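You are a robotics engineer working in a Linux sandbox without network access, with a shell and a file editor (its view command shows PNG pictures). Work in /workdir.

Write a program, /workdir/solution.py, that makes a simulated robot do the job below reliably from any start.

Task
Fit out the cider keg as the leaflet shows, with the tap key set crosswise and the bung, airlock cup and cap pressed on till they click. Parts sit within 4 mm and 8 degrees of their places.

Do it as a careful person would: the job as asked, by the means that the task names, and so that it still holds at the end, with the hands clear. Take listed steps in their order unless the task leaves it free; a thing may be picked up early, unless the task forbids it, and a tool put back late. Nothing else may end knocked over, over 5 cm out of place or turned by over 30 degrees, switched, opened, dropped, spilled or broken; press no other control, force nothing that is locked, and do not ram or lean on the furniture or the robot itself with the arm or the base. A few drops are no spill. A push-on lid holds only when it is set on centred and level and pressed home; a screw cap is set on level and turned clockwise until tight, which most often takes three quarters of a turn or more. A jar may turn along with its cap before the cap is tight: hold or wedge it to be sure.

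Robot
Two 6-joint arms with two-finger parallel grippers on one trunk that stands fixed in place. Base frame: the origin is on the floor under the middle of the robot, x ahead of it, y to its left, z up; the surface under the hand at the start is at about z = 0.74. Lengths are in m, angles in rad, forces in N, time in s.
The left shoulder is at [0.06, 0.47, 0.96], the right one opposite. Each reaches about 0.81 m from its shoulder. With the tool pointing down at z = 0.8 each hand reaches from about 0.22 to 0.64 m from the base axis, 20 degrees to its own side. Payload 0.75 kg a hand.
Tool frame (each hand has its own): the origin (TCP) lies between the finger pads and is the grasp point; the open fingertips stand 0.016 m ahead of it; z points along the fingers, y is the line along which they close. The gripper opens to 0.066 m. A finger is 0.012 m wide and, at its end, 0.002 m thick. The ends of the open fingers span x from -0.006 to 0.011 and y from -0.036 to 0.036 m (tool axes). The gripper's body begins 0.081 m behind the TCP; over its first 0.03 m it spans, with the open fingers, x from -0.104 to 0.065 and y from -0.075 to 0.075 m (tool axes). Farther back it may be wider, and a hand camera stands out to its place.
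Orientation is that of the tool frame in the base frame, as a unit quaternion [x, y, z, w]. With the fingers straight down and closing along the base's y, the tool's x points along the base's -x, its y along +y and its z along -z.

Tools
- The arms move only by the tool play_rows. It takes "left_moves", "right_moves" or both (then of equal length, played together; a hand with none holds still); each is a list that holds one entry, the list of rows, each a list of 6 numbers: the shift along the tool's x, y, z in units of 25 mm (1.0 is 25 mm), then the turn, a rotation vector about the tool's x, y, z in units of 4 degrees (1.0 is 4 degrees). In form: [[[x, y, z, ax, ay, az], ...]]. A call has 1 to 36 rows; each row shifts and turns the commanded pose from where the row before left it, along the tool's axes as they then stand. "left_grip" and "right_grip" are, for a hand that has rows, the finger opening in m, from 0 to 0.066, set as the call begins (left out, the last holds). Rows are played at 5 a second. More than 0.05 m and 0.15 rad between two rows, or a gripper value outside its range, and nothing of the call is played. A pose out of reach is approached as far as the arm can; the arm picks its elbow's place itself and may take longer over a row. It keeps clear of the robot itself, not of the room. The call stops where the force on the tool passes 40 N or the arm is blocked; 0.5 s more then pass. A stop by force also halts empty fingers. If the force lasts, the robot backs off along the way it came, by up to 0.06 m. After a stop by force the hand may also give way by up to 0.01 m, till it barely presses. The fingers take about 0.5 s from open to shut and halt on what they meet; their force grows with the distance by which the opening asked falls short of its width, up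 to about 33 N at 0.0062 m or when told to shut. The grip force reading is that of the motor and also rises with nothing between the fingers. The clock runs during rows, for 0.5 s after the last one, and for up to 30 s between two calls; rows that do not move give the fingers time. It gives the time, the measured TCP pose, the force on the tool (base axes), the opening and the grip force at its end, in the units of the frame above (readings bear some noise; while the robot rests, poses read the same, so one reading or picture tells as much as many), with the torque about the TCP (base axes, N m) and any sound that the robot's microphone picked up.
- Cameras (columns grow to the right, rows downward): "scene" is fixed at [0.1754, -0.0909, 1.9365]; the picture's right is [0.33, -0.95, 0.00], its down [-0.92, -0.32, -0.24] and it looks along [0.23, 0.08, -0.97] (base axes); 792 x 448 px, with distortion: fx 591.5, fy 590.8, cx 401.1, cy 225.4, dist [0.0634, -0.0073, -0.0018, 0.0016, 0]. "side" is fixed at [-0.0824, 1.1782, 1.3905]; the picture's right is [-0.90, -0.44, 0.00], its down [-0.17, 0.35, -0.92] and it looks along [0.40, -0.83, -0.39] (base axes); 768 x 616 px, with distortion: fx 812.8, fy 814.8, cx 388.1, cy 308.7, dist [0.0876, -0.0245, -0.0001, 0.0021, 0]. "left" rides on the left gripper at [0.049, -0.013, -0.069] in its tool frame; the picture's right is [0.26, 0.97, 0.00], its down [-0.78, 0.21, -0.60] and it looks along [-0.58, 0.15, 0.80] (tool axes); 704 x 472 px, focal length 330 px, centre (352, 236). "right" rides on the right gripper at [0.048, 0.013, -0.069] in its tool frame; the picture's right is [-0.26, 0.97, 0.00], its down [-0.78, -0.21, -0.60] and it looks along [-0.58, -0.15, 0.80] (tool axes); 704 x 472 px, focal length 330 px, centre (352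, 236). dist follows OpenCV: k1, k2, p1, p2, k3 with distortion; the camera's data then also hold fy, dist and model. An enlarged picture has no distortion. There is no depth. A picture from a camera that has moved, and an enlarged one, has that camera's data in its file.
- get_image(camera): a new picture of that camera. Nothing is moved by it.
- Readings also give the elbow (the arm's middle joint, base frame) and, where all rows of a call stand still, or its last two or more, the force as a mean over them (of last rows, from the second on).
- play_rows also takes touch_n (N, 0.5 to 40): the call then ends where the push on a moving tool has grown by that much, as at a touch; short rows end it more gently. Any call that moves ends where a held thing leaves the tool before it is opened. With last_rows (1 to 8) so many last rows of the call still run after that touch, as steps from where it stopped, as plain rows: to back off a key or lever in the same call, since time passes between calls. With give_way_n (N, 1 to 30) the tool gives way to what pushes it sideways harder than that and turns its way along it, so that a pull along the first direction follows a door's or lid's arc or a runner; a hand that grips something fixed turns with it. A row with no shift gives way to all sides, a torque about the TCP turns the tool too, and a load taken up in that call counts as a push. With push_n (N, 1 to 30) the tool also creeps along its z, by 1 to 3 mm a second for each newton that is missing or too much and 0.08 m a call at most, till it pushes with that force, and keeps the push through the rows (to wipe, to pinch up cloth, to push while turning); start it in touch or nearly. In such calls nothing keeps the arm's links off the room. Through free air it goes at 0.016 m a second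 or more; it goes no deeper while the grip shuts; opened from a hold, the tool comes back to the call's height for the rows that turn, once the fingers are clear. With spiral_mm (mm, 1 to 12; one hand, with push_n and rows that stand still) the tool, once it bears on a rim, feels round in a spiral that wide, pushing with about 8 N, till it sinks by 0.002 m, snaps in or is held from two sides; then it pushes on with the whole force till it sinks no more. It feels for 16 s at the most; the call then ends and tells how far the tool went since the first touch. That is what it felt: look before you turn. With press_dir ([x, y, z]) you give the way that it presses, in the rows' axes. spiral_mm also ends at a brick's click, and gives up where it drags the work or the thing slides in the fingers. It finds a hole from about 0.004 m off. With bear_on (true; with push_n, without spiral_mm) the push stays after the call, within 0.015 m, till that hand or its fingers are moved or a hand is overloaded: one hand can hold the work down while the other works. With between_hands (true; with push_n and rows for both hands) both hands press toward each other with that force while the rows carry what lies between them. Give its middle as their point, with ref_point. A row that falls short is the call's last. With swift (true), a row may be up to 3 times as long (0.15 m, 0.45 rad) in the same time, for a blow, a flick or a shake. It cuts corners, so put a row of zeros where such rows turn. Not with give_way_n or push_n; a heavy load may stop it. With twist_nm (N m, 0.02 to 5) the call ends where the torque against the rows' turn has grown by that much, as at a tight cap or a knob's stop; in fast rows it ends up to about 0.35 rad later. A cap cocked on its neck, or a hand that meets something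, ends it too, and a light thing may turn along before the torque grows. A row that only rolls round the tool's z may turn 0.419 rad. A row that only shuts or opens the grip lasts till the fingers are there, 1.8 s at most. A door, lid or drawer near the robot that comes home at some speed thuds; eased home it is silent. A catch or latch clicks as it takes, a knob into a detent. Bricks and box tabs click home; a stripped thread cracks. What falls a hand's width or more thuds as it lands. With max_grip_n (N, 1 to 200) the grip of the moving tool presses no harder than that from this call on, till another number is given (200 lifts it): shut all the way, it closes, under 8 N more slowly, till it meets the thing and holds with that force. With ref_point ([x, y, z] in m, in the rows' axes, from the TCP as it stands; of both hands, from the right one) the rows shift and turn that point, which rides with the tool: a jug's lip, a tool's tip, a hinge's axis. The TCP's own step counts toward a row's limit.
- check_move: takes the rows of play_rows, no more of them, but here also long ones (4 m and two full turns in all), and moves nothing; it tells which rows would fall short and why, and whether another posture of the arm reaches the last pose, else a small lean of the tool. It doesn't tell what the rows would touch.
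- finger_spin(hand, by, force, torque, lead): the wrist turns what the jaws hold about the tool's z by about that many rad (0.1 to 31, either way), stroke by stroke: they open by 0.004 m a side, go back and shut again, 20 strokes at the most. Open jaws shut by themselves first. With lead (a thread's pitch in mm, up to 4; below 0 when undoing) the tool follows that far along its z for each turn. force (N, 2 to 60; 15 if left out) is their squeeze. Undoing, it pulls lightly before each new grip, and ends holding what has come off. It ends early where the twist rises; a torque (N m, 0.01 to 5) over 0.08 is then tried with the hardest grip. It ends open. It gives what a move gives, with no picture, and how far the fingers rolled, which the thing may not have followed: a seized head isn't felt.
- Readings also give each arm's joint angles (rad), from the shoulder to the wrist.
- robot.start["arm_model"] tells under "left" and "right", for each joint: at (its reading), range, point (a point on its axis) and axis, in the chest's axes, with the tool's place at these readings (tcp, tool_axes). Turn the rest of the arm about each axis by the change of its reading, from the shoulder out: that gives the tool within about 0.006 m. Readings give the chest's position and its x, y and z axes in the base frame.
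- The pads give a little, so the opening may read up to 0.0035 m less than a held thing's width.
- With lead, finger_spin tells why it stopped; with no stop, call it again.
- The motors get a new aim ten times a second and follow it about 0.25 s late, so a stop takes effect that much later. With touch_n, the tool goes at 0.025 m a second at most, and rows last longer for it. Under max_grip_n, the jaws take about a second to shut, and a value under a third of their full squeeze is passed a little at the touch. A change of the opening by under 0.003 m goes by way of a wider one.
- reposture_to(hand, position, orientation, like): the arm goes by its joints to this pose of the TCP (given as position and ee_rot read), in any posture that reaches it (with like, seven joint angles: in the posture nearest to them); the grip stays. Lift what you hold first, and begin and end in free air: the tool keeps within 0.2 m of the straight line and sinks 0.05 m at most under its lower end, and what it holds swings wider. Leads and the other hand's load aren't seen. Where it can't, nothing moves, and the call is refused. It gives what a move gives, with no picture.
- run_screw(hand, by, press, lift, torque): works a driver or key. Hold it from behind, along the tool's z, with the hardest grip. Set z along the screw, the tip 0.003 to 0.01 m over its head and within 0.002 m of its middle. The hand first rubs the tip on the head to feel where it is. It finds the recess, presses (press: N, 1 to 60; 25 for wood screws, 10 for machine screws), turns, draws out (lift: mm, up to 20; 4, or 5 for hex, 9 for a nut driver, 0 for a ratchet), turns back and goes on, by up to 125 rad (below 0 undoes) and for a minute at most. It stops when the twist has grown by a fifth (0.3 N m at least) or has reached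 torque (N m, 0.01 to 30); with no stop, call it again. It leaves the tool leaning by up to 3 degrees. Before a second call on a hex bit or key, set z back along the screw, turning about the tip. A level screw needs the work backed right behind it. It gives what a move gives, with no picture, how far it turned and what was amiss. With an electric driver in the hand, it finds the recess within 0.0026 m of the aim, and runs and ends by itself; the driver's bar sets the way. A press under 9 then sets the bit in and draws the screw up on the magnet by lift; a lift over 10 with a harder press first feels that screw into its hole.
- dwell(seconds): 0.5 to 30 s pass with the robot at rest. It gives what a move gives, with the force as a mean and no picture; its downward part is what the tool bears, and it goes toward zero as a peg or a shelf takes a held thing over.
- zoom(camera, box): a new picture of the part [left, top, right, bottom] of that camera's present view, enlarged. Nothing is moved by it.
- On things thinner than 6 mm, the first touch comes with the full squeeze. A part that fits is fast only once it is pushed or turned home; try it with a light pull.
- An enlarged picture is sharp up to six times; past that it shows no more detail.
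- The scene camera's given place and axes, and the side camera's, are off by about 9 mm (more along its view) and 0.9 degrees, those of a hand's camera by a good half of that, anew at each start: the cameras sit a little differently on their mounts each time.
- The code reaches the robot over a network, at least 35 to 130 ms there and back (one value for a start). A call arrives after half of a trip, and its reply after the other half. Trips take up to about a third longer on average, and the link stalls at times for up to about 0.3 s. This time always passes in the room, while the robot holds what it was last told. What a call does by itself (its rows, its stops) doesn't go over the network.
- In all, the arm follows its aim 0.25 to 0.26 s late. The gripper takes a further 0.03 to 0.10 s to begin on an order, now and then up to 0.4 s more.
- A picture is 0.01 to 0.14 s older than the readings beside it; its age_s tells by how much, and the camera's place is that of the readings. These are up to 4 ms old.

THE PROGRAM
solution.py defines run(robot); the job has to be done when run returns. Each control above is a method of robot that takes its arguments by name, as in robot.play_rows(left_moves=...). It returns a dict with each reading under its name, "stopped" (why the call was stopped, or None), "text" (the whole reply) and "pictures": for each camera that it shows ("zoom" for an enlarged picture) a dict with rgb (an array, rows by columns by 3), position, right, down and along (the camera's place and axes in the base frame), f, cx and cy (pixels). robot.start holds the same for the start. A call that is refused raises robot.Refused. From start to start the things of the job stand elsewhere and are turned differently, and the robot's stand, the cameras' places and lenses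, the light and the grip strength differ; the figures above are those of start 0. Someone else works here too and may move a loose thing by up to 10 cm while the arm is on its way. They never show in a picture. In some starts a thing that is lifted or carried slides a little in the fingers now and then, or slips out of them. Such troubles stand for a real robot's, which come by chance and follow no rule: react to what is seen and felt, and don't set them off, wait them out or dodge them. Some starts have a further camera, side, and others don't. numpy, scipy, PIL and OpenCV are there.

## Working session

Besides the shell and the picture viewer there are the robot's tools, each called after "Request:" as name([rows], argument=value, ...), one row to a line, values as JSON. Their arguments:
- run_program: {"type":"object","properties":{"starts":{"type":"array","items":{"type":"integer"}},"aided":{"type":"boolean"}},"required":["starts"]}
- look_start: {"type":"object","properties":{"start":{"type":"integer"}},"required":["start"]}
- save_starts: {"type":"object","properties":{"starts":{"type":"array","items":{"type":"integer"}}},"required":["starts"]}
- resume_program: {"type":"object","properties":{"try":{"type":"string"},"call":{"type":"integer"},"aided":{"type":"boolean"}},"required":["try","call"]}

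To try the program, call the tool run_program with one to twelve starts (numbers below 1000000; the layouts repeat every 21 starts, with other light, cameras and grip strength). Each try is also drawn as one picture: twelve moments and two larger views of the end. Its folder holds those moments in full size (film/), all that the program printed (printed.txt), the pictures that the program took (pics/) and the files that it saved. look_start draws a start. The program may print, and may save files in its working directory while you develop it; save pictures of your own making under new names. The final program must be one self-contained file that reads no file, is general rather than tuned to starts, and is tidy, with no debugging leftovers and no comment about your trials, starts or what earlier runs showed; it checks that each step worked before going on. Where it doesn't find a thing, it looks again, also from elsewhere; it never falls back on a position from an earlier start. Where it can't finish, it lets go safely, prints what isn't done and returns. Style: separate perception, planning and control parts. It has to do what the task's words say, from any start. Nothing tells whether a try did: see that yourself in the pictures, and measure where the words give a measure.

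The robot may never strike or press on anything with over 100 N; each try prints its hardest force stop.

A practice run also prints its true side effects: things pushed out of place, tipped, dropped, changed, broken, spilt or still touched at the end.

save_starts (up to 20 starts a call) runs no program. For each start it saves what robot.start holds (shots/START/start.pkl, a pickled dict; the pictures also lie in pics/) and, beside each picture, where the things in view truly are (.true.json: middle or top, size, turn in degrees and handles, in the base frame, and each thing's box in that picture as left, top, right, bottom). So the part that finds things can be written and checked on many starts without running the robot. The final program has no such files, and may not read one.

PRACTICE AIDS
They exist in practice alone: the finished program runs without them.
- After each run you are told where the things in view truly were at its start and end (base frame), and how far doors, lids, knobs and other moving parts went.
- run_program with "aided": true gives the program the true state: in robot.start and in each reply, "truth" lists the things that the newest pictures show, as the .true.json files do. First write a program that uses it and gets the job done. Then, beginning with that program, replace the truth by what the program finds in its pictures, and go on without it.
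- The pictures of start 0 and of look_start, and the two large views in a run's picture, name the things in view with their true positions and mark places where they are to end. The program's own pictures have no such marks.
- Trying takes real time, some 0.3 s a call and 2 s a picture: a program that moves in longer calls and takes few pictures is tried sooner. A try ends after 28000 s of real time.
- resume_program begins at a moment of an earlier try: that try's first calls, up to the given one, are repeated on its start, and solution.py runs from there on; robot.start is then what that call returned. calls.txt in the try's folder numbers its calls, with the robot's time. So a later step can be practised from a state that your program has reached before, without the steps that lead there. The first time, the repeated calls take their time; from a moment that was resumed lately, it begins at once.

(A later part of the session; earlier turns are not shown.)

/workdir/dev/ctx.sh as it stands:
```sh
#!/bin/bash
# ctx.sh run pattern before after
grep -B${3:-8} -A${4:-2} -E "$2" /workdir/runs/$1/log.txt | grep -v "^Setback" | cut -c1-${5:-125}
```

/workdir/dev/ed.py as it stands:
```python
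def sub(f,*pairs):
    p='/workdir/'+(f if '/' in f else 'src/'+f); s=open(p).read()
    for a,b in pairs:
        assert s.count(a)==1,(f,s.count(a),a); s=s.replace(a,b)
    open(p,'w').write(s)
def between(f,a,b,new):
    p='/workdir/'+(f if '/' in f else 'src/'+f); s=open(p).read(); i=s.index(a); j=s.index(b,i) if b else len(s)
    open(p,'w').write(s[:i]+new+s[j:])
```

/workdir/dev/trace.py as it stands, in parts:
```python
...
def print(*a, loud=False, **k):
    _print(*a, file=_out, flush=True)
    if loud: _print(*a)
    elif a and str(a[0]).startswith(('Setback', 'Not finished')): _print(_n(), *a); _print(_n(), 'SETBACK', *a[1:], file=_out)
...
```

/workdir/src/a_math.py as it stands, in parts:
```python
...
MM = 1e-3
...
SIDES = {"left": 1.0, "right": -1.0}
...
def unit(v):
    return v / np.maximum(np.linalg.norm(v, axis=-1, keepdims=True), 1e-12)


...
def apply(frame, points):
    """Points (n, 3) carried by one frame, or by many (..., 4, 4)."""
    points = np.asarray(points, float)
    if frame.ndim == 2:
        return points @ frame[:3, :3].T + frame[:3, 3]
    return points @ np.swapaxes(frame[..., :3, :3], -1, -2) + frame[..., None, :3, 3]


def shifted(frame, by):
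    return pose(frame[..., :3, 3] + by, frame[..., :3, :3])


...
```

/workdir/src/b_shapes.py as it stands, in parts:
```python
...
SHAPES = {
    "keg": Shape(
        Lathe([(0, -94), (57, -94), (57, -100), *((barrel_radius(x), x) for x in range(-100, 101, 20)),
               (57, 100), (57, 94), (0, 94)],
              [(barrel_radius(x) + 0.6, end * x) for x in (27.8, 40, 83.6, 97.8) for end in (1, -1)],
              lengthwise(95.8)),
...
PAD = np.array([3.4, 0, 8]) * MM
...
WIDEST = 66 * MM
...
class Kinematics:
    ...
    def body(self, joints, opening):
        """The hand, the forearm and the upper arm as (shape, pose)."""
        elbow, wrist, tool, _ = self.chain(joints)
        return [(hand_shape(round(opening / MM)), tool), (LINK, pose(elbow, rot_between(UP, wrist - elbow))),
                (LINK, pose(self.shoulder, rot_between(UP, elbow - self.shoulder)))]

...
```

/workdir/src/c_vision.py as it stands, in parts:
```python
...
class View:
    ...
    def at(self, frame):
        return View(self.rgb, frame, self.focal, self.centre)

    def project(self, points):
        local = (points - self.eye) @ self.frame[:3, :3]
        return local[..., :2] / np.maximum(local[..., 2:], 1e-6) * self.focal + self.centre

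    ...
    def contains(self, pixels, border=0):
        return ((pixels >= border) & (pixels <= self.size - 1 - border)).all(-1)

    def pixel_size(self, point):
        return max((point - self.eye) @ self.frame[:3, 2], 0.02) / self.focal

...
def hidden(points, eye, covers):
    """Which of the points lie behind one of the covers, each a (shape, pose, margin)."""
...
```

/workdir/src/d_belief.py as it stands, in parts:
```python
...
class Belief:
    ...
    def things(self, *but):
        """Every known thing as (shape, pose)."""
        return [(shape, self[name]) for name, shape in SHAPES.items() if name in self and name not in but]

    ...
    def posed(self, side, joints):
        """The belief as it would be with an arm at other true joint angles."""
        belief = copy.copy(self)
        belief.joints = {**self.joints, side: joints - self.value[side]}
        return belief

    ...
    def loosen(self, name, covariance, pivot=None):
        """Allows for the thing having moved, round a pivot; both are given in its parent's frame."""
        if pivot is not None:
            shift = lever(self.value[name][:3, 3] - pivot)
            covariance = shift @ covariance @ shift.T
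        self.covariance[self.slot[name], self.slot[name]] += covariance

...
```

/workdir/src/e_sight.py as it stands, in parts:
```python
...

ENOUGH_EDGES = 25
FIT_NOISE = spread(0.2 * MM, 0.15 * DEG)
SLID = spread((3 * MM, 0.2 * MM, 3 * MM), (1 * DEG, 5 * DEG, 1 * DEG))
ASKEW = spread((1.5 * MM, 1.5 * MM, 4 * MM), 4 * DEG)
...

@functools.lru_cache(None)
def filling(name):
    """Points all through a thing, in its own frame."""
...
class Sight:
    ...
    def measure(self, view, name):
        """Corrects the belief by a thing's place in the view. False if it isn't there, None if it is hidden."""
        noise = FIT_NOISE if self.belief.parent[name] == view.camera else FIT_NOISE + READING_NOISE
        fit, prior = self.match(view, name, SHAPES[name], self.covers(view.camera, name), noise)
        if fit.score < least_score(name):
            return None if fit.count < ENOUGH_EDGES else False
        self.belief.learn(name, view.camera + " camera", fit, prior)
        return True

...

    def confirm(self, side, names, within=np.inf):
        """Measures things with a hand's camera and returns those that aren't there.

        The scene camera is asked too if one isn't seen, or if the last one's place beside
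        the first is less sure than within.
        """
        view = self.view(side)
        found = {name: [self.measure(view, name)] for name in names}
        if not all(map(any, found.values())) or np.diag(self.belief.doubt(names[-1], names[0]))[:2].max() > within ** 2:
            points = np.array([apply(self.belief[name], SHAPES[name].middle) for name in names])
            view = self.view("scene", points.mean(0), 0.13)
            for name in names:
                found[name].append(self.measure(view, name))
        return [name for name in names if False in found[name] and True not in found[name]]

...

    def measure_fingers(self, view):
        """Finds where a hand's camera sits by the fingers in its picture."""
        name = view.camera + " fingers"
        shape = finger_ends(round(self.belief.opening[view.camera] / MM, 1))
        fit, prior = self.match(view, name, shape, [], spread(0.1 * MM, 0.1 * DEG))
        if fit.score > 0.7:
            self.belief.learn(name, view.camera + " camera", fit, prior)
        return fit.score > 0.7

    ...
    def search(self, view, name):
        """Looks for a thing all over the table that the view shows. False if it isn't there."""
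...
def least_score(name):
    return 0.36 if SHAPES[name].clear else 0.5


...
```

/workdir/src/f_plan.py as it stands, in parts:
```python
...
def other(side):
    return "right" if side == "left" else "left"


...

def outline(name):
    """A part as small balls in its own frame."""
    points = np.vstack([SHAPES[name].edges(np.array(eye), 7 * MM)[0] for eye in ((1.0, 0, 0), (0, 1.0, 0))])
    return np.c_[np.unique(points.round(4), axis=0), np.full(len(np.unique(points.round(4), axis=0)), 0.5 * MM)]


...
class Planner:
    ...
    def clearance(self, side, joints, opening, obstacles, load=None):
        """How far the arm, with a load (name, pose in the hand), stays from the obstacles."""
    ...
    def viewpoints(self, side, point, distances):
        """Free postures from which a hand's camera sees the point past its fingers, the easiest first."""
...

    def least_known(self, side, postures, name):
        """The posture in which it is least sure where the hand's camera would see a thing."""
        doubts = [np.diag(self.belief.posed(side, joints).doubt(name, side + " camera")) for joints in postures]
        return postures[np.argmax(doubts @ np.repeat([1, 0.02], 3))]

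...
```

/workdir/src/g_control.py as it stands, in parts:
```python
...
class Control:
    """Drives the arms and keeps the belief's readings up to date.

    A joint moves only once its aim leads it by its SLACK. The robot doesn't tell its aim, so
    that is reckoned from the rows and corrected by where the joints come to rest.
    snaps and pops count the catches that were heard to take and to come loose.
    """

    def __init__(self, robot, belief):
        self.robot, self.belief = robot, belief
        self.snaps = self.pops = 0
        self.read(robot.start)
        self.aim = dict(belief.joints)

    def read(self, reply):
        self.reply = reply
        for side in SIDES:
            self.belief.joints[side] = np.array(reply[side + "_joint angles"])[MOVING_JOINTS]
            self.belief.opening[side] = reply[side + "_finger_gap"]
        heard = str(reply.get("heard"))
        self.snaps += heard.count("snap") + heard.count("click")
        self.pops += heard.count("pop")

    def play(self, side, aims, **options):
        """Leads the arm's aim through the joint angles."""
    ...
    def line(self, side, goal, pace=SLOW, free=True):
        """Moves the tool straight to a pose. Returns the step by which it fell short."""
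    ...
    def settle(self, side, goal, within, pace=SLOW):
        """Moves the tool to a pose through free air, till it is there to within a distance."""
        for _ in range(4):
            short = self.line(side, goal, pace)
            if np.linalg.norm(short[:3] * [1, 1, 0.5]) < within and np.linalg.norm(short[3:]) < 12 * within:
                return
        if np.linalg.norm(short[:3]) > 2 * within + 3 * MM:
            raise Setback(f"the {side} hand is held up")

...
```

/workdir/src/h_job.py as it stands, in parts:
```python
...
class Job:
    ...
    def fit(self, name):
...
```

```bash
cd /workdir; for s in 34 41; do dev/ctx.sh 039_start$s "INSERT key" 0 34 130 | grep -v "see s/\|see r/keg\|see l/keg" | grep -A12 "move . 1[0-4]mm" | head -14; done; grep -n "/key\|SETBACK\|search.*key" runs/039_start38/log.txt | awk -F'#' '$2+0>128 && $2+0<245' | cut -c1-120
```

```text
   #96 move r 12mm short[-1.6 -0.0 -4.5][-0.2 0.7 -0.1] F[2.4 -1.3 6.2]
   #97 see r/key 0.75 n40 d[-0.0 -0.1 -0.3][0.1 1.5 -0.3] sd[2.9 0.6 2.2]
      key in seat: [-1.0 0.7 21.3] tilt [0.5 -0.5]
   #99 move r 21mm short[-3.9 -1.8 -18.7][-0.7 2.0 -0.0] F[-18.7 -13.8 16.7]
     #100 push[-7.9 0.4 -15.4] F[9.3 3.4 2.4] lead[3.0 19.0 12.3 30.7 -6.6 -18.7]
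   #100 push r push moved[-1.5 -1.8 -13.5][0.3 1.3 -0.3] F[9.3 3.4 2.4] lead[3.0 19.0 12.3 30.7 -6.6 -18.7]
   #101 push r relax moved[0.5 -0.4 0.2][0.1 -0.2 0.1] F[-0.4 0.8 0.0] lead[2.0 0.0 -2.0 13.0 0.0 -12.0]
   #102 grip r 21 -> 21.0 F0
   #103 move r 55mm short[-0.8 -0.8 -1.5][-0.3 0.5 -0.1] F[7.2 6.1 -5.8]
   #62 move l 11mm short[-1.4 1.1 -2.3][0.3 0.2 -0.1] F[2.2 -3.1 4.7]
   #63 see l/key 0.65 n73 d[0.5 -2.7 -1.0][-1.0 -0.3 -0.6] sd[0.7 2.8 2.1]
      key in seat: [0.6 4.0 18.1] tilt [0.3 -1.4]
   #64 move l 18mm short[-2.1 3.2 -15.6][1.5 0.9 -0.2] F[-4.9 9.4 15.8]
     #65 push[-0.0 0.1 -17.2] F[1.1 -3.6 10.8] lead[0.0 33.7 13.2 -6.0 4.2 0.2]
   #65 push l push moved[-0.1 -0.4 -0.4][-0.0 0.1 0.1] F[1.1 -3.6 10.8] lead[0.0 33.7 13.2 -6.0 4.2 0.2]
   #66 push l relax moved[-0.2 0.3 -0.1][0.1 0.1 -0.0] F[-3.0 6.8 -3.6] lead[0.0 0.0 0.0 0.0 -2.0 0.0]
   #67 grip l 66 -> 65.9 F0
   #68 move l 55mm short[-0.2 -0.9 1.9][-0.2 -0.1 0.0] F[-0.6 0.6 -5.6]
   #69 see l/key 0.86 n66 d[-0.1 0.1 0.5][0.1 -0.0 -2.6] sd[0.6 0.6 3.0]
      key in seat: [0.1 -0.0 0.5] tilt [0.0 0.1]
#69 t=108 SURVEY
   #70 move l 599mm short[0.3 -0.4 1.0][0.2 -0.2 0.2] F[6.3 4.0 3.3]
164:   #129 see r/key 0.81 n61 d[-0.1 -0.3 -0.4][0.1 0.4 5.2] sd[0.7 0.6 3.0]
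172:   #136 see s/key 0.83 n100 d[-1.2 0.3 -0.3][-0.3 -0.4 0.4] sd[0.7 0.6 0.9]
227:#177 SETBACK the right hand is held up
237:   #186 see s/key 0.85 n100 d[-0.4 -0.0 -0.1][-0.0 -0.1 0.2] sd[0.7 0.6 0.9]
281:   #215 see s/key 0.85 n100 d[-0.4 -0.2 -0.1][0.0 -0.1 0.1] sd[0.6 0.5 0.8]
288:#220 SETBACK a part is no longer in its place
297:   #228 see s/key 0.86 n100 d[-0.2 -0.1 -0.0][-0.0 0.0 0.1] sd[0.6 0.5 0.8]
309:   #236 see r/key 0.72 n70 d[-2.3 -1.1 -0.9][-0.1 -0.1 -0.1] sd[1.0 0.9 1.0]
311:   #238 see r/key 0.68 n65 d[-1.3 -0.7 -0.0][0.2 0.0 -0.0] sd[0.6 0.6 0.6]
313:   #240 see r/key 0.67 n66 d[-0.9 -0.3 -0.4][0.0 -0.1 -0.0] sd[0.5 0.5 0.5]
317:   #244 see r/key 0.55 n90 d[2.3 2.9 -0.9][4.1 -1.9 -0.8] sd[1.1 2.0 1.1]
```

```bash
cd /workdir; awk -F'#' '$2+0>365 && $2+0<430' runs/039_start43/log.txt | grep "cup\|SETBACK" | cut -c1-120; python - <<'E'
import glob,re,collections,numpy as np
out=collections.defaultdict(list)
for f in sorted(glob.glob('/workdir/runs/039_start*/log.txt')):
    if f.endswith(('43/log.txt','23/log.txt','26/log.txt')): continue
    stage=''
    for l in open(f):
        m=re.search(r't=\d+ ([A-Z_]+)',l)
        if m: stage=m.group(1)
        m=re.search(r'see (\w)/(\w+) (\S+) n(\d+)',l)
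        if m and int(m.group(4))>=25 and stage in('TAP','INSERT','SURVEY'): out[(m.group(2),stage,'s' if m.group(1)=='s' else 'h')].append(float(m.group(3)))
for k,v in sorted(out.items()):
    if k[0] in('cup','cap','bell','thermometer','key','bung'): print(k,len(v),np.percentile(v,[0,5,25,50,95]).round(2))
E
```

```text
   #369 see r/cup 0.18 n108 d[-0.6 0.5 -8.5][-1.3 -1.2 0.1] sd[0.7 0.7 3.2]
   #370 see s/cup 0.51 n99 d[0.3 -0.3 -1.0][0.2 2.4 -0.0] sd[0.6 0.6 3.1]
#370 t=513 TAP cup
   #373 see r/cup 0.00 n0 d[0.0 0.0 0.0][0.0 0.0 0.0] sd[0.9 0.8 2.7]
   #374 see s/cup 0.56 n27 d[0.3 -0.0 1.0][0.5 1.0 -0.1] sd[0.5 0.5 2.5]
   #376 see r/cup 0.30 n23 d[0.5 0.5 6.1][0.0 0.2 0.3] sd[0.9 0.8 2.6]
   #377 see s/cup 0.38 n11 d[0.2 -0.3 0.3][0.3 0.3 -0.2] sd[0.5 0.5 2.4]
   #379 see r/cup 0.32 n88 d[-1.1 0.9 0.6][-0.1 -0.2 0.2] sd[0.7 0.6 2.5]
   #380 see s/cup 0.00 n0 d[0.0 0.0 0.0][0.0 0.0 0.0] sd[0.5 0.5 2.4]
   #381 see r/cup 0.36 n88 d[-1.1 1.1 0.4][-0.2 -0.2 0.4] sd[0.7 0.6 2.5]
   #381 see r/cup 0.38 n48 d[-0.4 -0.4 -8.3][3.8 -3.6 -0.3] sd[1.6 1.6 4.7]
#401 SETBACK the cup doesn't click
   #414 see s/cup 0.29 n78 d[1.4 0.7 -1.4][-0.4 0.9 -3.5] sd[1.1 1.2 1.1]
   #415 search scene cup [226.7 198.7 758.8] tilt 90
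#415 t=560 FIT cup
#415 t=560 PICK cup
#415 t=560 GRASP cup L x0 z58 w36 p80 o58 c1.9
   #418 see l/cup 0.61 n148 d[-0.4 -1.0 0.8][-0.1 0.2 0.0] sd[1.1 1.0 3.3]
   #420 see l/cup 0.57 n158 d[0.0 -0.6 -0.4][1.4 -0.1 0.0] sd[0.5 0.6 0.8]
   #422 see l/cup 0.59 n156 d[0.2 -0.2 -0.2][-0.2 0.1 0.0] sd[0.5 0.5 0.6]
   #429 see l/cup 0.59 n145 d[0.5 -0.6 -0.9][-0.2 -0.7 0.8] sd[1.0 1.6 2.8]
#429 t=580 INSERT cup o58 c0.4
('bell', 'INSERT', 'h') 40 [0.65 0.72 0.82 0.85 0.9 ]
('bell', 'INSERT', 's') 2 [0.81 0.81 0.81 0.82 0.82]
('bell', 'SURVEY', 's') 53 [0.68 0.71 0.83 0.85 0.89]
('bung', 'INSERT', 'h') 65 [0.48 0.53 0.7  0.77 0.88]
('bung', 'INSERT', 's') 11 [0.53 0.55 0.6  0.87 0.93]
('bung', 'SURVEY', 's') 24 [0.89 0.9  0.94 0.94 0.98]
('bung', 'TAP', 'h') 9 [0.19 0.2  0.22 0.29 0.56]
('bung', 'TAP', 's') 5 [0.63 0.64 0.68 0.77 0.86]
('cap', 'INSERT', 'h') 35 [0.53 0.72 0.86 0.88 0.92]
('cap', 'INSERT', 's') 5 [0.73 0.73 0.74 0.83 0.9 ]
('cap', 'SURVEY', 's') 52 [0.84 0.85 0.89 0.92 0.96]
('cap', 'TAP', 'h') 22 [0.73 0.73 0.77 0.8  0.88]
('cap', 'TAP', 's') 6 [0.81 0.82 0.83 0.85 0.91]
('cup', 'INSERT', 'h') 87 [0.49 0.51 0.6  0.66 0.83]
('cup', 'INSERT', 's') 22 [0.46 0.48 0.58 0.66 0.83]
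('cup', 'SURVEY', 's') 33 [0.52 0.53 0.55 0.57 0.73]
('cup', 'TAP', 'h') 22 [0.55 0.55 0.58 0.66 0.8 ]
('cup', 'TAP', 's') 4 [0.68 0.68 0.7  0.72 0.73]
('key', 'INSERT', 'h') 54 [0.53 0.62 0.66 0.72 0.84]
('key', 'INSERT', 's') 1 [0.82 0.82 0.82 0.82 0.82]
('key', 'SURVEY', 's') 79 [0.72 0.75 0.81 0.85 0.91]
('thermometer', 'INSERT', 'h') 48 [0.63 0.66 0.7  0.74 0.84]
('thermometer', 'SURVEY', 's') 64 [0.08 0.5  0.7  0.75 0.89]
```

```bash
cd /workdir; sed -n 112,136p runs/039_start43/log.txt | cut -c1-130; sed -n 216,232p runs/039_start38/log.txt | cut -c1-130; sed -n 806,832p runs/039_start43/log.txt | cut -c1-130;  python - <<'E'
import glob,re,collections,numpy as np
v=[]
for f in sorted(glob.glob('/workdir/runs/03[3-9]_start*/log.txt')):
    if f.endswith(('43/log.txt','23/log.txt','26/log.txt')): continue
    for l in open(f):
        m=re.search(r'see [lr]/cup (\S+) n(\d+)',l)
        if m and int(m.group(2))>=25 and float(m.group(1))<0.5: v.append((f.split('/')[3],l.split()[0],m.group(1)))
print(v)
E
```

```text
      key in seat: [-0.4 -0.6 42.2] tilt [0.3 0.1]
   #97 move r 14mm short[0.0 0.1 2.3][0.2 -0.1 -0.2] F[-3.0 -17.1 2.4]
   #98 move r 2mm short[-0.1 -0.3 1.9][-0.1 0.1 0.0] F[-0.4 3.7 -3.7]
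   #99 move r 10mm short[-0.9 -0.1 -1.2][-0.3 0.0 0.1] F[-0.2 4.6 4.0]
   #100 see r/keg 0.41 n31 d[-1.0 0.1 -2.1][-0.0 -0.1 -0.2] sd[0.9 0.9 1.2]
   #100 see r/key 0.41 n17 d[-1.9 2.1 -4.4][2.0 2.1 0.2] sd[2.3 2.2 2.3]
   #101 see s/keg 0.91 n199 d[0.2 0.1 0.2][-0.0 -0.0 -0.1] sd[0.6 0.5 0.9]
   #101 see s/key 0.85 n39 d[-0.2 -0.4 0.3][1.9 2.1 0.8] sd[2.3 2.2 2.5]
      key in seat: [0.6 0.3 17.3] tilt [3.0 0.0]
   #102 move r 19mm short[0.5 -0.2 -0.2][-0.1 0.1 0.1] F[-2.6 -18.9 2.4]
     #103 push[-14.2 1.2 -12.6] F[1.5 6.1 13.4] lead[0.0 35.7 2.4 45.8 -3.3 -5.3]
   #103 push r push moved[-0.8 -0.3 -4.7][0.2 0.5 0.0] F[1.5 6.1 13.4] lead[0.0 35.7 2.4 45.8 -3.3 -5.3]
   #104 push r relax moved[0.2 -0.3 -0.1][-0.1 -0.1 0.0] F[-0.6 -7.3 -0.9] lead[0.0 0.0 -2.0 2.0 0.0 -1.0]
   #105 grip r 21 -> 21.1 F0
Setback: the right arm doesn't reach
#105 SETBACK the right arm doesn't reach
#105 t=186 GET_CLEAR
   #106 grip l 30 -> 30.2 F0
   #107 grip r 30 -> 29.9 F0
   #108 move r 30mm short[-0.7 1.6 -0.0][0.0 0.3 0.2] F[-1.7 -20.7 2.6]
#108 t=190 SURVEY
   #109 move r 661mm short[-1.0 0.7 -3.0][0.1 0.5 -0.2] F[6.1 -3.7 4.3]
   #111 see s/keg 0.93 n171 d[0.1 0.1 0.1][-0.0 -0.0 -0.1] sd[0.5 0.5 0.8]
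   #112 see s/leaflet 0.59 n60 d[-0.4 0.5 0.1][-0.1 0.1 -0.0] sd[0.7 0.9 1.1]
   #113 see s/tall block 0.91 n82 d[-0.9 -0.1 -0.9][0.0 -0.1 -0.6] sd[0.5 0.5 1.0]
   #171 move r 14mm short[-1.0 0.9 -0.1][0.4 0.0 -0.0] F[10.4 8.6 -0.8]
   #172 see r/keg 0.00 n0 d[0.0 0.0 0.0][0.0 0.0 0.0] sd[1.4 1.2 1.1]
   #172 see r/thermometer 0.69 n77 d[-0.1 -0.1 0.0][0.3 0.3 -0.0] sd[2.9 3.2 2.0]
   #173 see s/keg 0.89 n53 d[0.1 0.0 -0.0][0.0 0.0 -0.1] sd[0.6 0.6 0.7]
   #173 see s/thermometer 0.00 n0 d[0.0 0.0 0.0][0.0 0.0 0.0] sd[1.1 1.1 1.3]
      thermometer in seat: [1.2 0.0 80.0] tilt [-0.3 0.2]
   #174 move r 16mm short[0.4 -0.7 1.8][0.0 0.2 -0.2] F[17.2 15.1 1.7]
   #175 move r 2mm short[-0.2 -0.3 -2.6][-0.1 0.1 0.1] F[-2.1 -2.4 -0.9]
   #176 move r 3mm short[0.7 -0.7 3.0][-0.2 -0.1 -0.1] F[15.1 16.6 1.1]
   #177 move r 3mm short[-0.2 0.3 -5.2][-0.0 0.2 0.2] F[-4.7 -4.5 -0.4]
Setback: the right hand is held up
#177 SETBACK the right hand is held up
#177 t=283 GET_CLEAR
   #178 grip l 24 -> 23.8 F0
   #179 move r 30mm short[-0.4 0.1 5.1][0.3 -0.3 0.1] F[-16.3 -14.8 -0.3]
#179 t=286 SURVEY
   #180 move r 720mm short[-1.2 -0.6 5.4][0.1 -0.2 0.0] F[6.6 -3.0 2.7]
   #557 see r/cap 0.87 n129 d[0.0 -0.0 -0.0][0.0 0.0 0.0] sd[1.4 1.7 2.0]
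   #558 see s/keg 0.91 n87 d[0.1 0.0 0.0][0.0 -0.0 -0.0] sd[0.6 0.6 0.5]
   #558 see s/cup 0.00 n0 d[0.0 0.0 0.0][0.0 0.0 0.0] sd[0.6 0.6 0.6]
   #558 see s/cap 0.00 n0 d[0.0 0.0 0.0][0.0 0.0 0.0] sd[0.8 0.7 1.1]
      cap in seat: [-1.7 0.3 62.1] tilt [0.3 -0.2]
   #559 move r 34mm short[0.6 -0.0 0.7][0.3 0.1 0.0] F[9.8 14.9 3.9]
   #560 see r/keg 0.56 n24 d[-2.3 -1.2 -2.8][-0.2 0.2 0.0] sd[1.1 1.1 1.1]
   #560 see r/cup 0.45 n25 d[0.4 0.8 -0.3][-0.1 0.1 -0.9] sd[0.7 0.7 0.7]
   #560 see r/cap 0.88 n129 d[0.0 -0.0 0.0][-0.0 -0.0 0.0] sd[1.4 1.7 2.0]
      cap in seat: [-0.6 -0.0 29.8] tilt [0.3 0.3]
   #561 move r 18mm short[-0.4 0.5 1.0][-0.1 -0.1 -0.3] F[-1.4 0.4 2.5]
   #562 TEXT heard: pop
   #562 move r 5mm short[-0.7 -0.2 -2.8][-0.3 0.1 0.4] F[1.2 2.4 10.0]
   #563 grip r 64 -> 63.7 F0
   #564 move r 55mm short[-0.6 0.5 -0.5][0.1 0.0 0.2] F[8.1 13.0 2.0]
   #565 see r/keg 0.72 n25 d[-0.8 0.0 -0.2][0.1 -0.1 -0.0] sd[0.8 0.7 0.6]
   #565 see r/cup 0.23 n7 d[-0.5 0.1 -0.1][-0.0 -0.0 -0.0] sd[0.6 0.6 0.6]
   #565 see r/cap 0.42 n139 d[1.1 -0.7 6.5][1.2 2.5 3.1] sd[0.7 0.7 3.1]
   #566 see s/keg 0.91 n113 d[0.1 -0.0 0.0][0.0 0.0 -0.0] sd[0.5 0.5 0.5]
   #566 see s/cup 0.00 n0 d[0.0 0.0 0.0][0.0 0.0 0.0] sd[0.5 0.5 0.6]
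   #566 see s/cap 0.49 n110 d[2.2 0.2 -6.3][0.2 1.9 -0.2] sd[0.7 0.7 3.1]
   #567 see r/cap 0.40 n139 d[1.3 -0.8 6.4][1.2 2.3 4.7] sd[0.7 0.7 3.1]
   #567 see r/cap 0.57 n135 d[-0.4 0.3 4.3][2.2 8.2 -0.0] sd[1.6 1.6 5.0]
      cap in seat: [0.4 0.2 4.2] tilt [-4.9 -6.8]
Setback: the cap doesn't sit right
#567 SETBACK the cap doesn't sit right
#567 t=732 GET_CLEAR
[('039_start34', '#232', '0.49'), ('039_start34', '#243', '0.49'), ('039_start38', '#319', '0.45'), ('039_start38', '#321', '0.47'), ('039_start47', '#199', '0.46'), ('039_start47', '#201', '0.47'), ('039_start47', '#203', '0.47'), ('039_start47', '#263', '0.43')]
```

```bash
cd /workdir; cp -r src /tmp/src_before_watch; python - <<'E'
exec(open('/workdir/dev/ed.py').read())
sub('src/g_control.py',
("""    snaps and pops count the catches that were heard to take and to come loose.
""","""    snaps, pops and thuds count the catches heard to take, those heard to come loose, and falls.
"""),
("self.snaps = self.pops = 0","self.snaps = self.pops = self.thuds = 0"),
("""        self.pops += heard.count("pop")
""","""        self.pops += heard.count("pop")
        self.thuds += heard.count("thud")
"""),
("""        for _ in range(4):
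            short = self.line(side, goal, pace)
            if np.linalg.norm(short[:3] * [1, 1, 0.5]) < within and np.linalg.norm(short[3:]) < 12 * within:
""","""        for upright in (0.5, 0.33, 0.25, 0.2):
            short = self.line(side, goal, pace)
            if np.linalg.norm(short[:3] * [1, 1, upright]) < within and np.linalg.norm(short[3:]) < 12 * within:
"""))
sub('src/f_plan.py',
("""def outline(name):""","""@functools.lru_cache(None)
def outline(name):"""),
("""    def least_known(self""","""    def watching(self, side, name, later):
        \"\"\"The postures from which a hand's camera tells the most about a part's place on the keg.

        later: the poses that the other hand has yet to take.
        \"\"\"
        belief, arm = self.belief, self.arms[other(side)]
        points = apply(belief[name], outline(name)[:, :3])
        links = [link for tool in later for link in arm.body(arm.joints(tool), WIDEST)]
        covers = [(*thing, 3 * MM) for thing in belief.things(name) + belief.body(other(side))]
        doubt, gains = belief.doubt(name, "keg")[:3, :3] * np.outer([1, 1, 0.6], [1, 1, 0.6]), []
        for joints in self.viewpoints(side, points.mean(0), (0.22, 0.5))[::4]:
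            eye = belief.posed(side, joints)[side + " camera"][:3, 3]
            share, way = np.mean(~hidden(points, eye, covers)), unit(points.mean(0) - eye)
            if share > 0.2 and self.clearance(side, joints[None], WIDEST, links)[0] > 40 * MM:
                gain = share * (np.trace(doubt) - way @ doubt @ way) / (0.4 + np.linalg.norm(points[0] - eye))
                gains.append((gain, joints))
        return [joints for _, joints in sorted(gains, key=lambda pair: -pair[0])[:4]]

    def least_known(self"""))
between('src/e_sight.py','    def confirm(self','    def measure_fingers','''    def faces(self, camera, point):
        lens = self.lenses[camera].at(self.belief[camera + " camera"])
        return lens.contains(lens.project(point), 40) and lens.pixel_size(point) < 2.5 * MM

    def unsure(self, name, base):
        return np.linalg.eigvalsh(self.belief.doubt(name, base)[:2, :2])[-1] > SURE ** 2

    def confirm(self, side, names):
        """Measures things with the hands' cameras and returns those that aren't there.

        The scene camera is asked too if one isn't seen, or if the last one's place beside the
        first is unsure. On the last one, the given hand's camera has the say.
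        """
        view, last = self.view(side), names[-1]
        found = {name: [self.measure(view, name)] for name in names}
        middle = apply(self.belief[last], SHAPES[last].middle) * 0.7 + apply(self.belief[names[0]], SHAPES[names[0]].middle) * 0.3
        for camera in (other(side), "scene"):
            wanted = camera in SIDES or not all(map(any, found.values())) or self.unsure(last, names[0])
            if wanted and self.faces(camera, middle):
                view = self.view(camera, middle, 0.11)
                for name in names:
                    found[name].append(self.measure(view, name))
        return [name for name, seen in found.items()
                if False in seen and True not in seen or name == last and seen[0] is False]

    def track(self, side, name):
        """Measures a part in a hand or in its seat, searching wider if it has shifted. False if it isn't seen."""
        view, covariance = self.view(side), self.belief.covariance.copy()
        doubt, pivot = (SLID, PAD) if self.belief.parent[name] in SIDES else (ASKEW, None)
        for share in (0, 1, 4):
            self.belief.loosen(name, share * doubt, pivot)
            if self.measure(view, name):
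                return True
        self.belief.covariance = covariance
        return False

''')
sub('src/e_sight.py',
("ENOUGH_EDGES = 25\n","ENOUGH_EDGES, SURE = 25, 0.7 * MM\n"),
("""        if fit.score < least_score(name):
            return None""","""        if fit.score < max(least_score(name), 0.41):
            return None"""))
E
cat dev/ed.py; grep -n "def other\|^SIDES" src/*.py; cat dev/sim.py
```

```text
def sub(f,*pairs):
    p='/workdir/'+(f if '/' in f else 'src/'+f); s=open(p).read()
    for a,b in pairs:
        assert s.count(a)==1,(f,s.count(a),a); s=s.replace(a,b)
    open(p,'w').write(s)
def between(f,a,b,new):
    p='/workdir/'+(f if '/' in f else 'src/'+f); s=open(p).read(); i=s.index(a); j=s.index(b,i) if b else len(s)
    open(p,'w').write(s[:i]+new+s[j:])
src/a_math.py:20:SIDES = {"left": 1.0, "right": -1.0}
src/f_plan.py:74:def other(side):
exec(open('/workdir/dev/dbg.py').read()); exec(open('/workdir/dev/fake.py').read())
import traceback
class Ideal(Control):
    def __init__(s,job): s.job=job; s.belief=job.belief; s.snaps=s.pops=0; s.worst=1; s.n=0
    def follow(s,side,path,pace,free=True,**k):
        s.belief.joints[side]=path[-1]-s.belief.value[side]; s.n+=1
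    def push(s,*a,**k): s.snaps+=SEATS[s.job._n].clicks
    def tap(s,*a): s.snaps+=1
    def relax(s,*a): pass
    def force(s,*a): return 0
    def grip(s,side,o,*a):
        s.belief.opening[side]=o if o>0 else (s.job._w if s.job._w else 0)-1.5*MM; return s.belief.opening[side]
class Blind(Sight):
    def __init__(s,B): s.belief=B
    def view(s,*a): return None
    def measure(s,*a): return True
    def check(s,*a): return True
    def measure_fingers(s,*a): return True
    def confirm(s,*a): return []
    def track(s,*a): return True
def simulate(n,tweak=None):
    R,B,S=solved_world(n); J=Job.__new__(Job); J.belief=B; J.planner=Planner(B); J.sight=Blind(B); J.control=Ideal(J); J.held=None; J.shoved=np.eye(4); J.taken=set(); J.doubted=set(); J.clicked=set(); J._w=0.0015; J.__dict__.update(getattr(Job,'_sim',{}))
    if tweak: tweak(B)
    row=[]; g=J.grasp
    def grasp(name,c): J._w=c.grip.width; J._n=name; row.append(name[:3]+' '+gdesc(c)); return g(name,c)
    co=J.close_on; J.survey=lambda: None; B.drop=lambda n: None
    for meth in ('shoving','key_turning'):
        def wrapped(*a,old=getattr(J.planner,meth),meth=meth):
            c=old(*a)
            if c.side: row.append('%s %s %s %.0f c%.1f'%(meth.upper(),c.side[0],(c.move[:2,3]*1e3).round(0),heading_of(c.move)/DEG,c.cost))
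            return c
        setattr(J.planner,meth,wrapped)
    def close_on(name,c,look): J._w=c.grip.width; co(name,c,look); J._w=0.0015
    J.close_on=close_on; J.grasp=grasp; t=time.time()
    try:
        for side in SIDES: J.calibrate(side)
        for name in PARTS:
            try: J.fit(name)
            except Setback as e:
                row.append('!!'+str(e)); J.held=None; B.put(name,SEATS[name].frame,SEATED,SEATS[name].base)
                for side in SIDES: B.joints[side]=B.arms[side].joints(pose((0.25,0.62*SIDES[side],1.08),leaning(0.6*SIDES[side],0)))
        J.press('bung'); J.press('cup')
        for side in SIDES: J.park(side)
    except Exception as e: row.append(traceback.format_exc()[-400:])
    print(n,'%.0fs'%(time.time()-t),' | '.join(row),flush=True); return J
if __name__=='__main__':
    for n in eval(sys.argv[1]): simulate(n)
```

```bash
cd /workdir; python - <<'E'
exec(open('/workdir/dev/ed.py').read())
between('src/e_sight.py','    def confirm(self','    def track(self','''    def confirm(self, side, names):
        """Measures things with the hands' cameras and returns those that aren't there.

        The scene camera is asked too if one isn't seen, or if the last one's place beside the
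        first is unsure.
        """
        view = self.view(side)
        found = {name: [self.measure(view, name)] for name in names}
        middle = np.mean([apply(self.belief[name], SHAPES[name].middle) for name in names], 0)
        for camera in (other(side), "scene"):
            wanted = camera in SIDES or not all(map(any, found.values())) or self.unsure(names[-1], names[0])
            if wanted and self.faces(camera, middle):
                view = self.view(camera, middle, 0.13)
                for name in names:
                    found[name].append(self.measure(view, name))
        return [name for name in names if False in found[name] and True not in found[name]]

''')
between('src/f_plan.py','        belief, arm = self.belief, self.arms[other(side)]','    def least_known(self','''        belief, arm = self.belief, self.arms[other(side)]
        points = apply(belief[name], outline(name)[:, :3])
        target = 0.65 * points.mean(0) + 0.35 * apply(belief["keg"], SHAPES["keg"].middle)
        links = [link for tool in later for link in arm.body(arm.joints(tool), WIDEST)]
        things = belief.things(name) + belief.body(other(side))
        doubt, gains = belief.doubt(name, "keg")[:3, :3] * np.outer([1, 1, 0.6], [1, 1, 0.6]), []
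        for joints in self.viewpoints(side, target, (0.26, 0.52))[::4]:
            posed = belief.posed(side, joints)
            eye = posed[side + " camera"][:3, 3]
            share = np.mean(~hidden(points, eye, [(*thing, 3 * MM) for thing in things + posed.body(side)[:1]]))
            if share > 0.2 and self.clearance(side, joints[None], WIDEST, links)[0] > 40 * MM:
                way = unit(points.mean(0) - eye)
                gains.append((share * (np.trace(doubt) - way @ doubt @ way) / (0.4 + np.linalg.norm(target - eye)), joints))
        return [joints for _, joints in sorted(gains, key=lambda pair: -pair[0])[:4]]

''')
sub('src/f_plan.py',('''def other(side):
    return "right" if side == "left" else "left"


''',''))
s=open('src/a_math.py').read(); i=s.index('SIDES = '); print(s[i-600:i+400])
E
```

```text
(no output)
```

```bash
cd /workdir; sed -n 1,110p src/a_math.py
```

```text
"""Fits out a cider keg with two arms: tap key, thermometer, bung, airlock cup, bell and cap.

The file has five parts: geometry, perception, planning, control and the job itself.
Lengths are in metres, except in the shape tables, which are in millimetres.
"""
import contextlib
import copy
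import functools
import itertools

import cv2
import numpy as np
from scipy.spatial import ConvexHull
from scipy.spatial.transform import Rotation

MM = 1e-3
DEG = np.pi / 180
UP = np.array([0.0, 0.0, 1.0])
TABLE_Z = 0.74
SIDES = {"left": 1.0, "right": -1.0}


# ======================================================================================
# Geometry: poses, solids and the shapes of the things
# ======================================================================================

def unit(v):
    return v / np.maximum(np.linalg.norm(v, axis=-1, keepdims=True), 1e-12)


def rot(vector):
    return cv2.Rodrigues(np.array(vector, float))[0]


def rotvec(matrix):
    return Rotation.from_matrix(matrix).as_rotvec()


def rot_about(axis, angle):
    """Rotation matrices about the x (0), y (1) or z (2) axis, for one angle or many."""
    angle = np.asarray(angle, float)
    i, j = (axis + 1) % 3, (axis + 2) % 3
    out = np.zeros(angle.shape + (3, 3))
    out[..., axis, axis] = 1
    out[..., i, i] = out[..., j, j] = np.cos(angle)
    out[..., j, i], out[..., i, j] = np.sin(angle), -np.sin(angle)
    return out


def rot_between(a, b):
    """The shortest rotation that takes direction a to direction b."""
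    axis = np.cross(unit(a), unit(b))
    return rot(unit(axis) * np.arctan2(np.linalg.norm(axis), unit(a) @ unit(b)))


def pose(position=(0, 0, 0), rotation=np.eye(3)):
    position, rotation = np.asarray(position, float), np.asarray(rotation, float)
    out = np.zeros(np.broadcast_shapes(position.shape[:-1], rotation.shape[:-2]) + (4, 4))
    out[..., :3, :3], out[..., :3, 3], out[..., 3, 3] = rotation, position, 1
    return out


def inverse(frame):
    back = np.swapaxes(frame[..., :3, :3], -1, -2)
    return pose(-(back @ frame[..., :3, 3:])[..., 0], back)


def apply(frame, points):
    """Points (n, 3) carried by one frame, or by many (..., 4, 4)."""
    points = np.asarray(points, float)
    if frame.ndim == 2:
        return points @ frame[:3, :3].T + frame[:3, 3]
    return points @ np.swapaxes(frame[..., :3, :3], -1, -2) + frame[..., None, :3, 3]


def shifted(frame, by):
    return pose(frame[..., :3, 3] + by, frame[..., :3, :3])


def nudged(frame, step):
    """The frame shifted by step[:3] and turned about its own origin by step[3:]."""
    return pose(frame[:3, 3] + step[:3], rot(step[3:]) @ frame[:3, :3])


def step_between(start, end):
    return np.r_[end[:3, 3] - start[:3, 3], rotvec(end[:3, :3] @ start[:3, :3].T)]


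def lever(arm):
    """Turns a step taken at one point into the same rigid step at that point + arm."""
    out = np.eye(6)
    out[:3, 3:] = np.cross(np.eye(3), arm).T
    return out


def spread(shift, turn):
    """Covariance of a step with these standard deviations (numbers or triples)."""
    return np.diag(np.r_[np.broadcast_to(shift, 3), np.broadcast_to(turn, 3)] ** 2)


def angle_between(a, b):
    return np.arccos(np.clip(np.sum(unit(a) * unit(b), -1), -1, 1))


def along_line(a, b, step):
    """Points between a and b, about step apart, and the line's direction at each."""
    count = max(1, int(np.linalg.norm(b - a) / step))
    share = (np.arange(count)[:, None] + 0.5) / count
    return a + share * (b - a), np.tile(unit(b - a), (count, 1))
```

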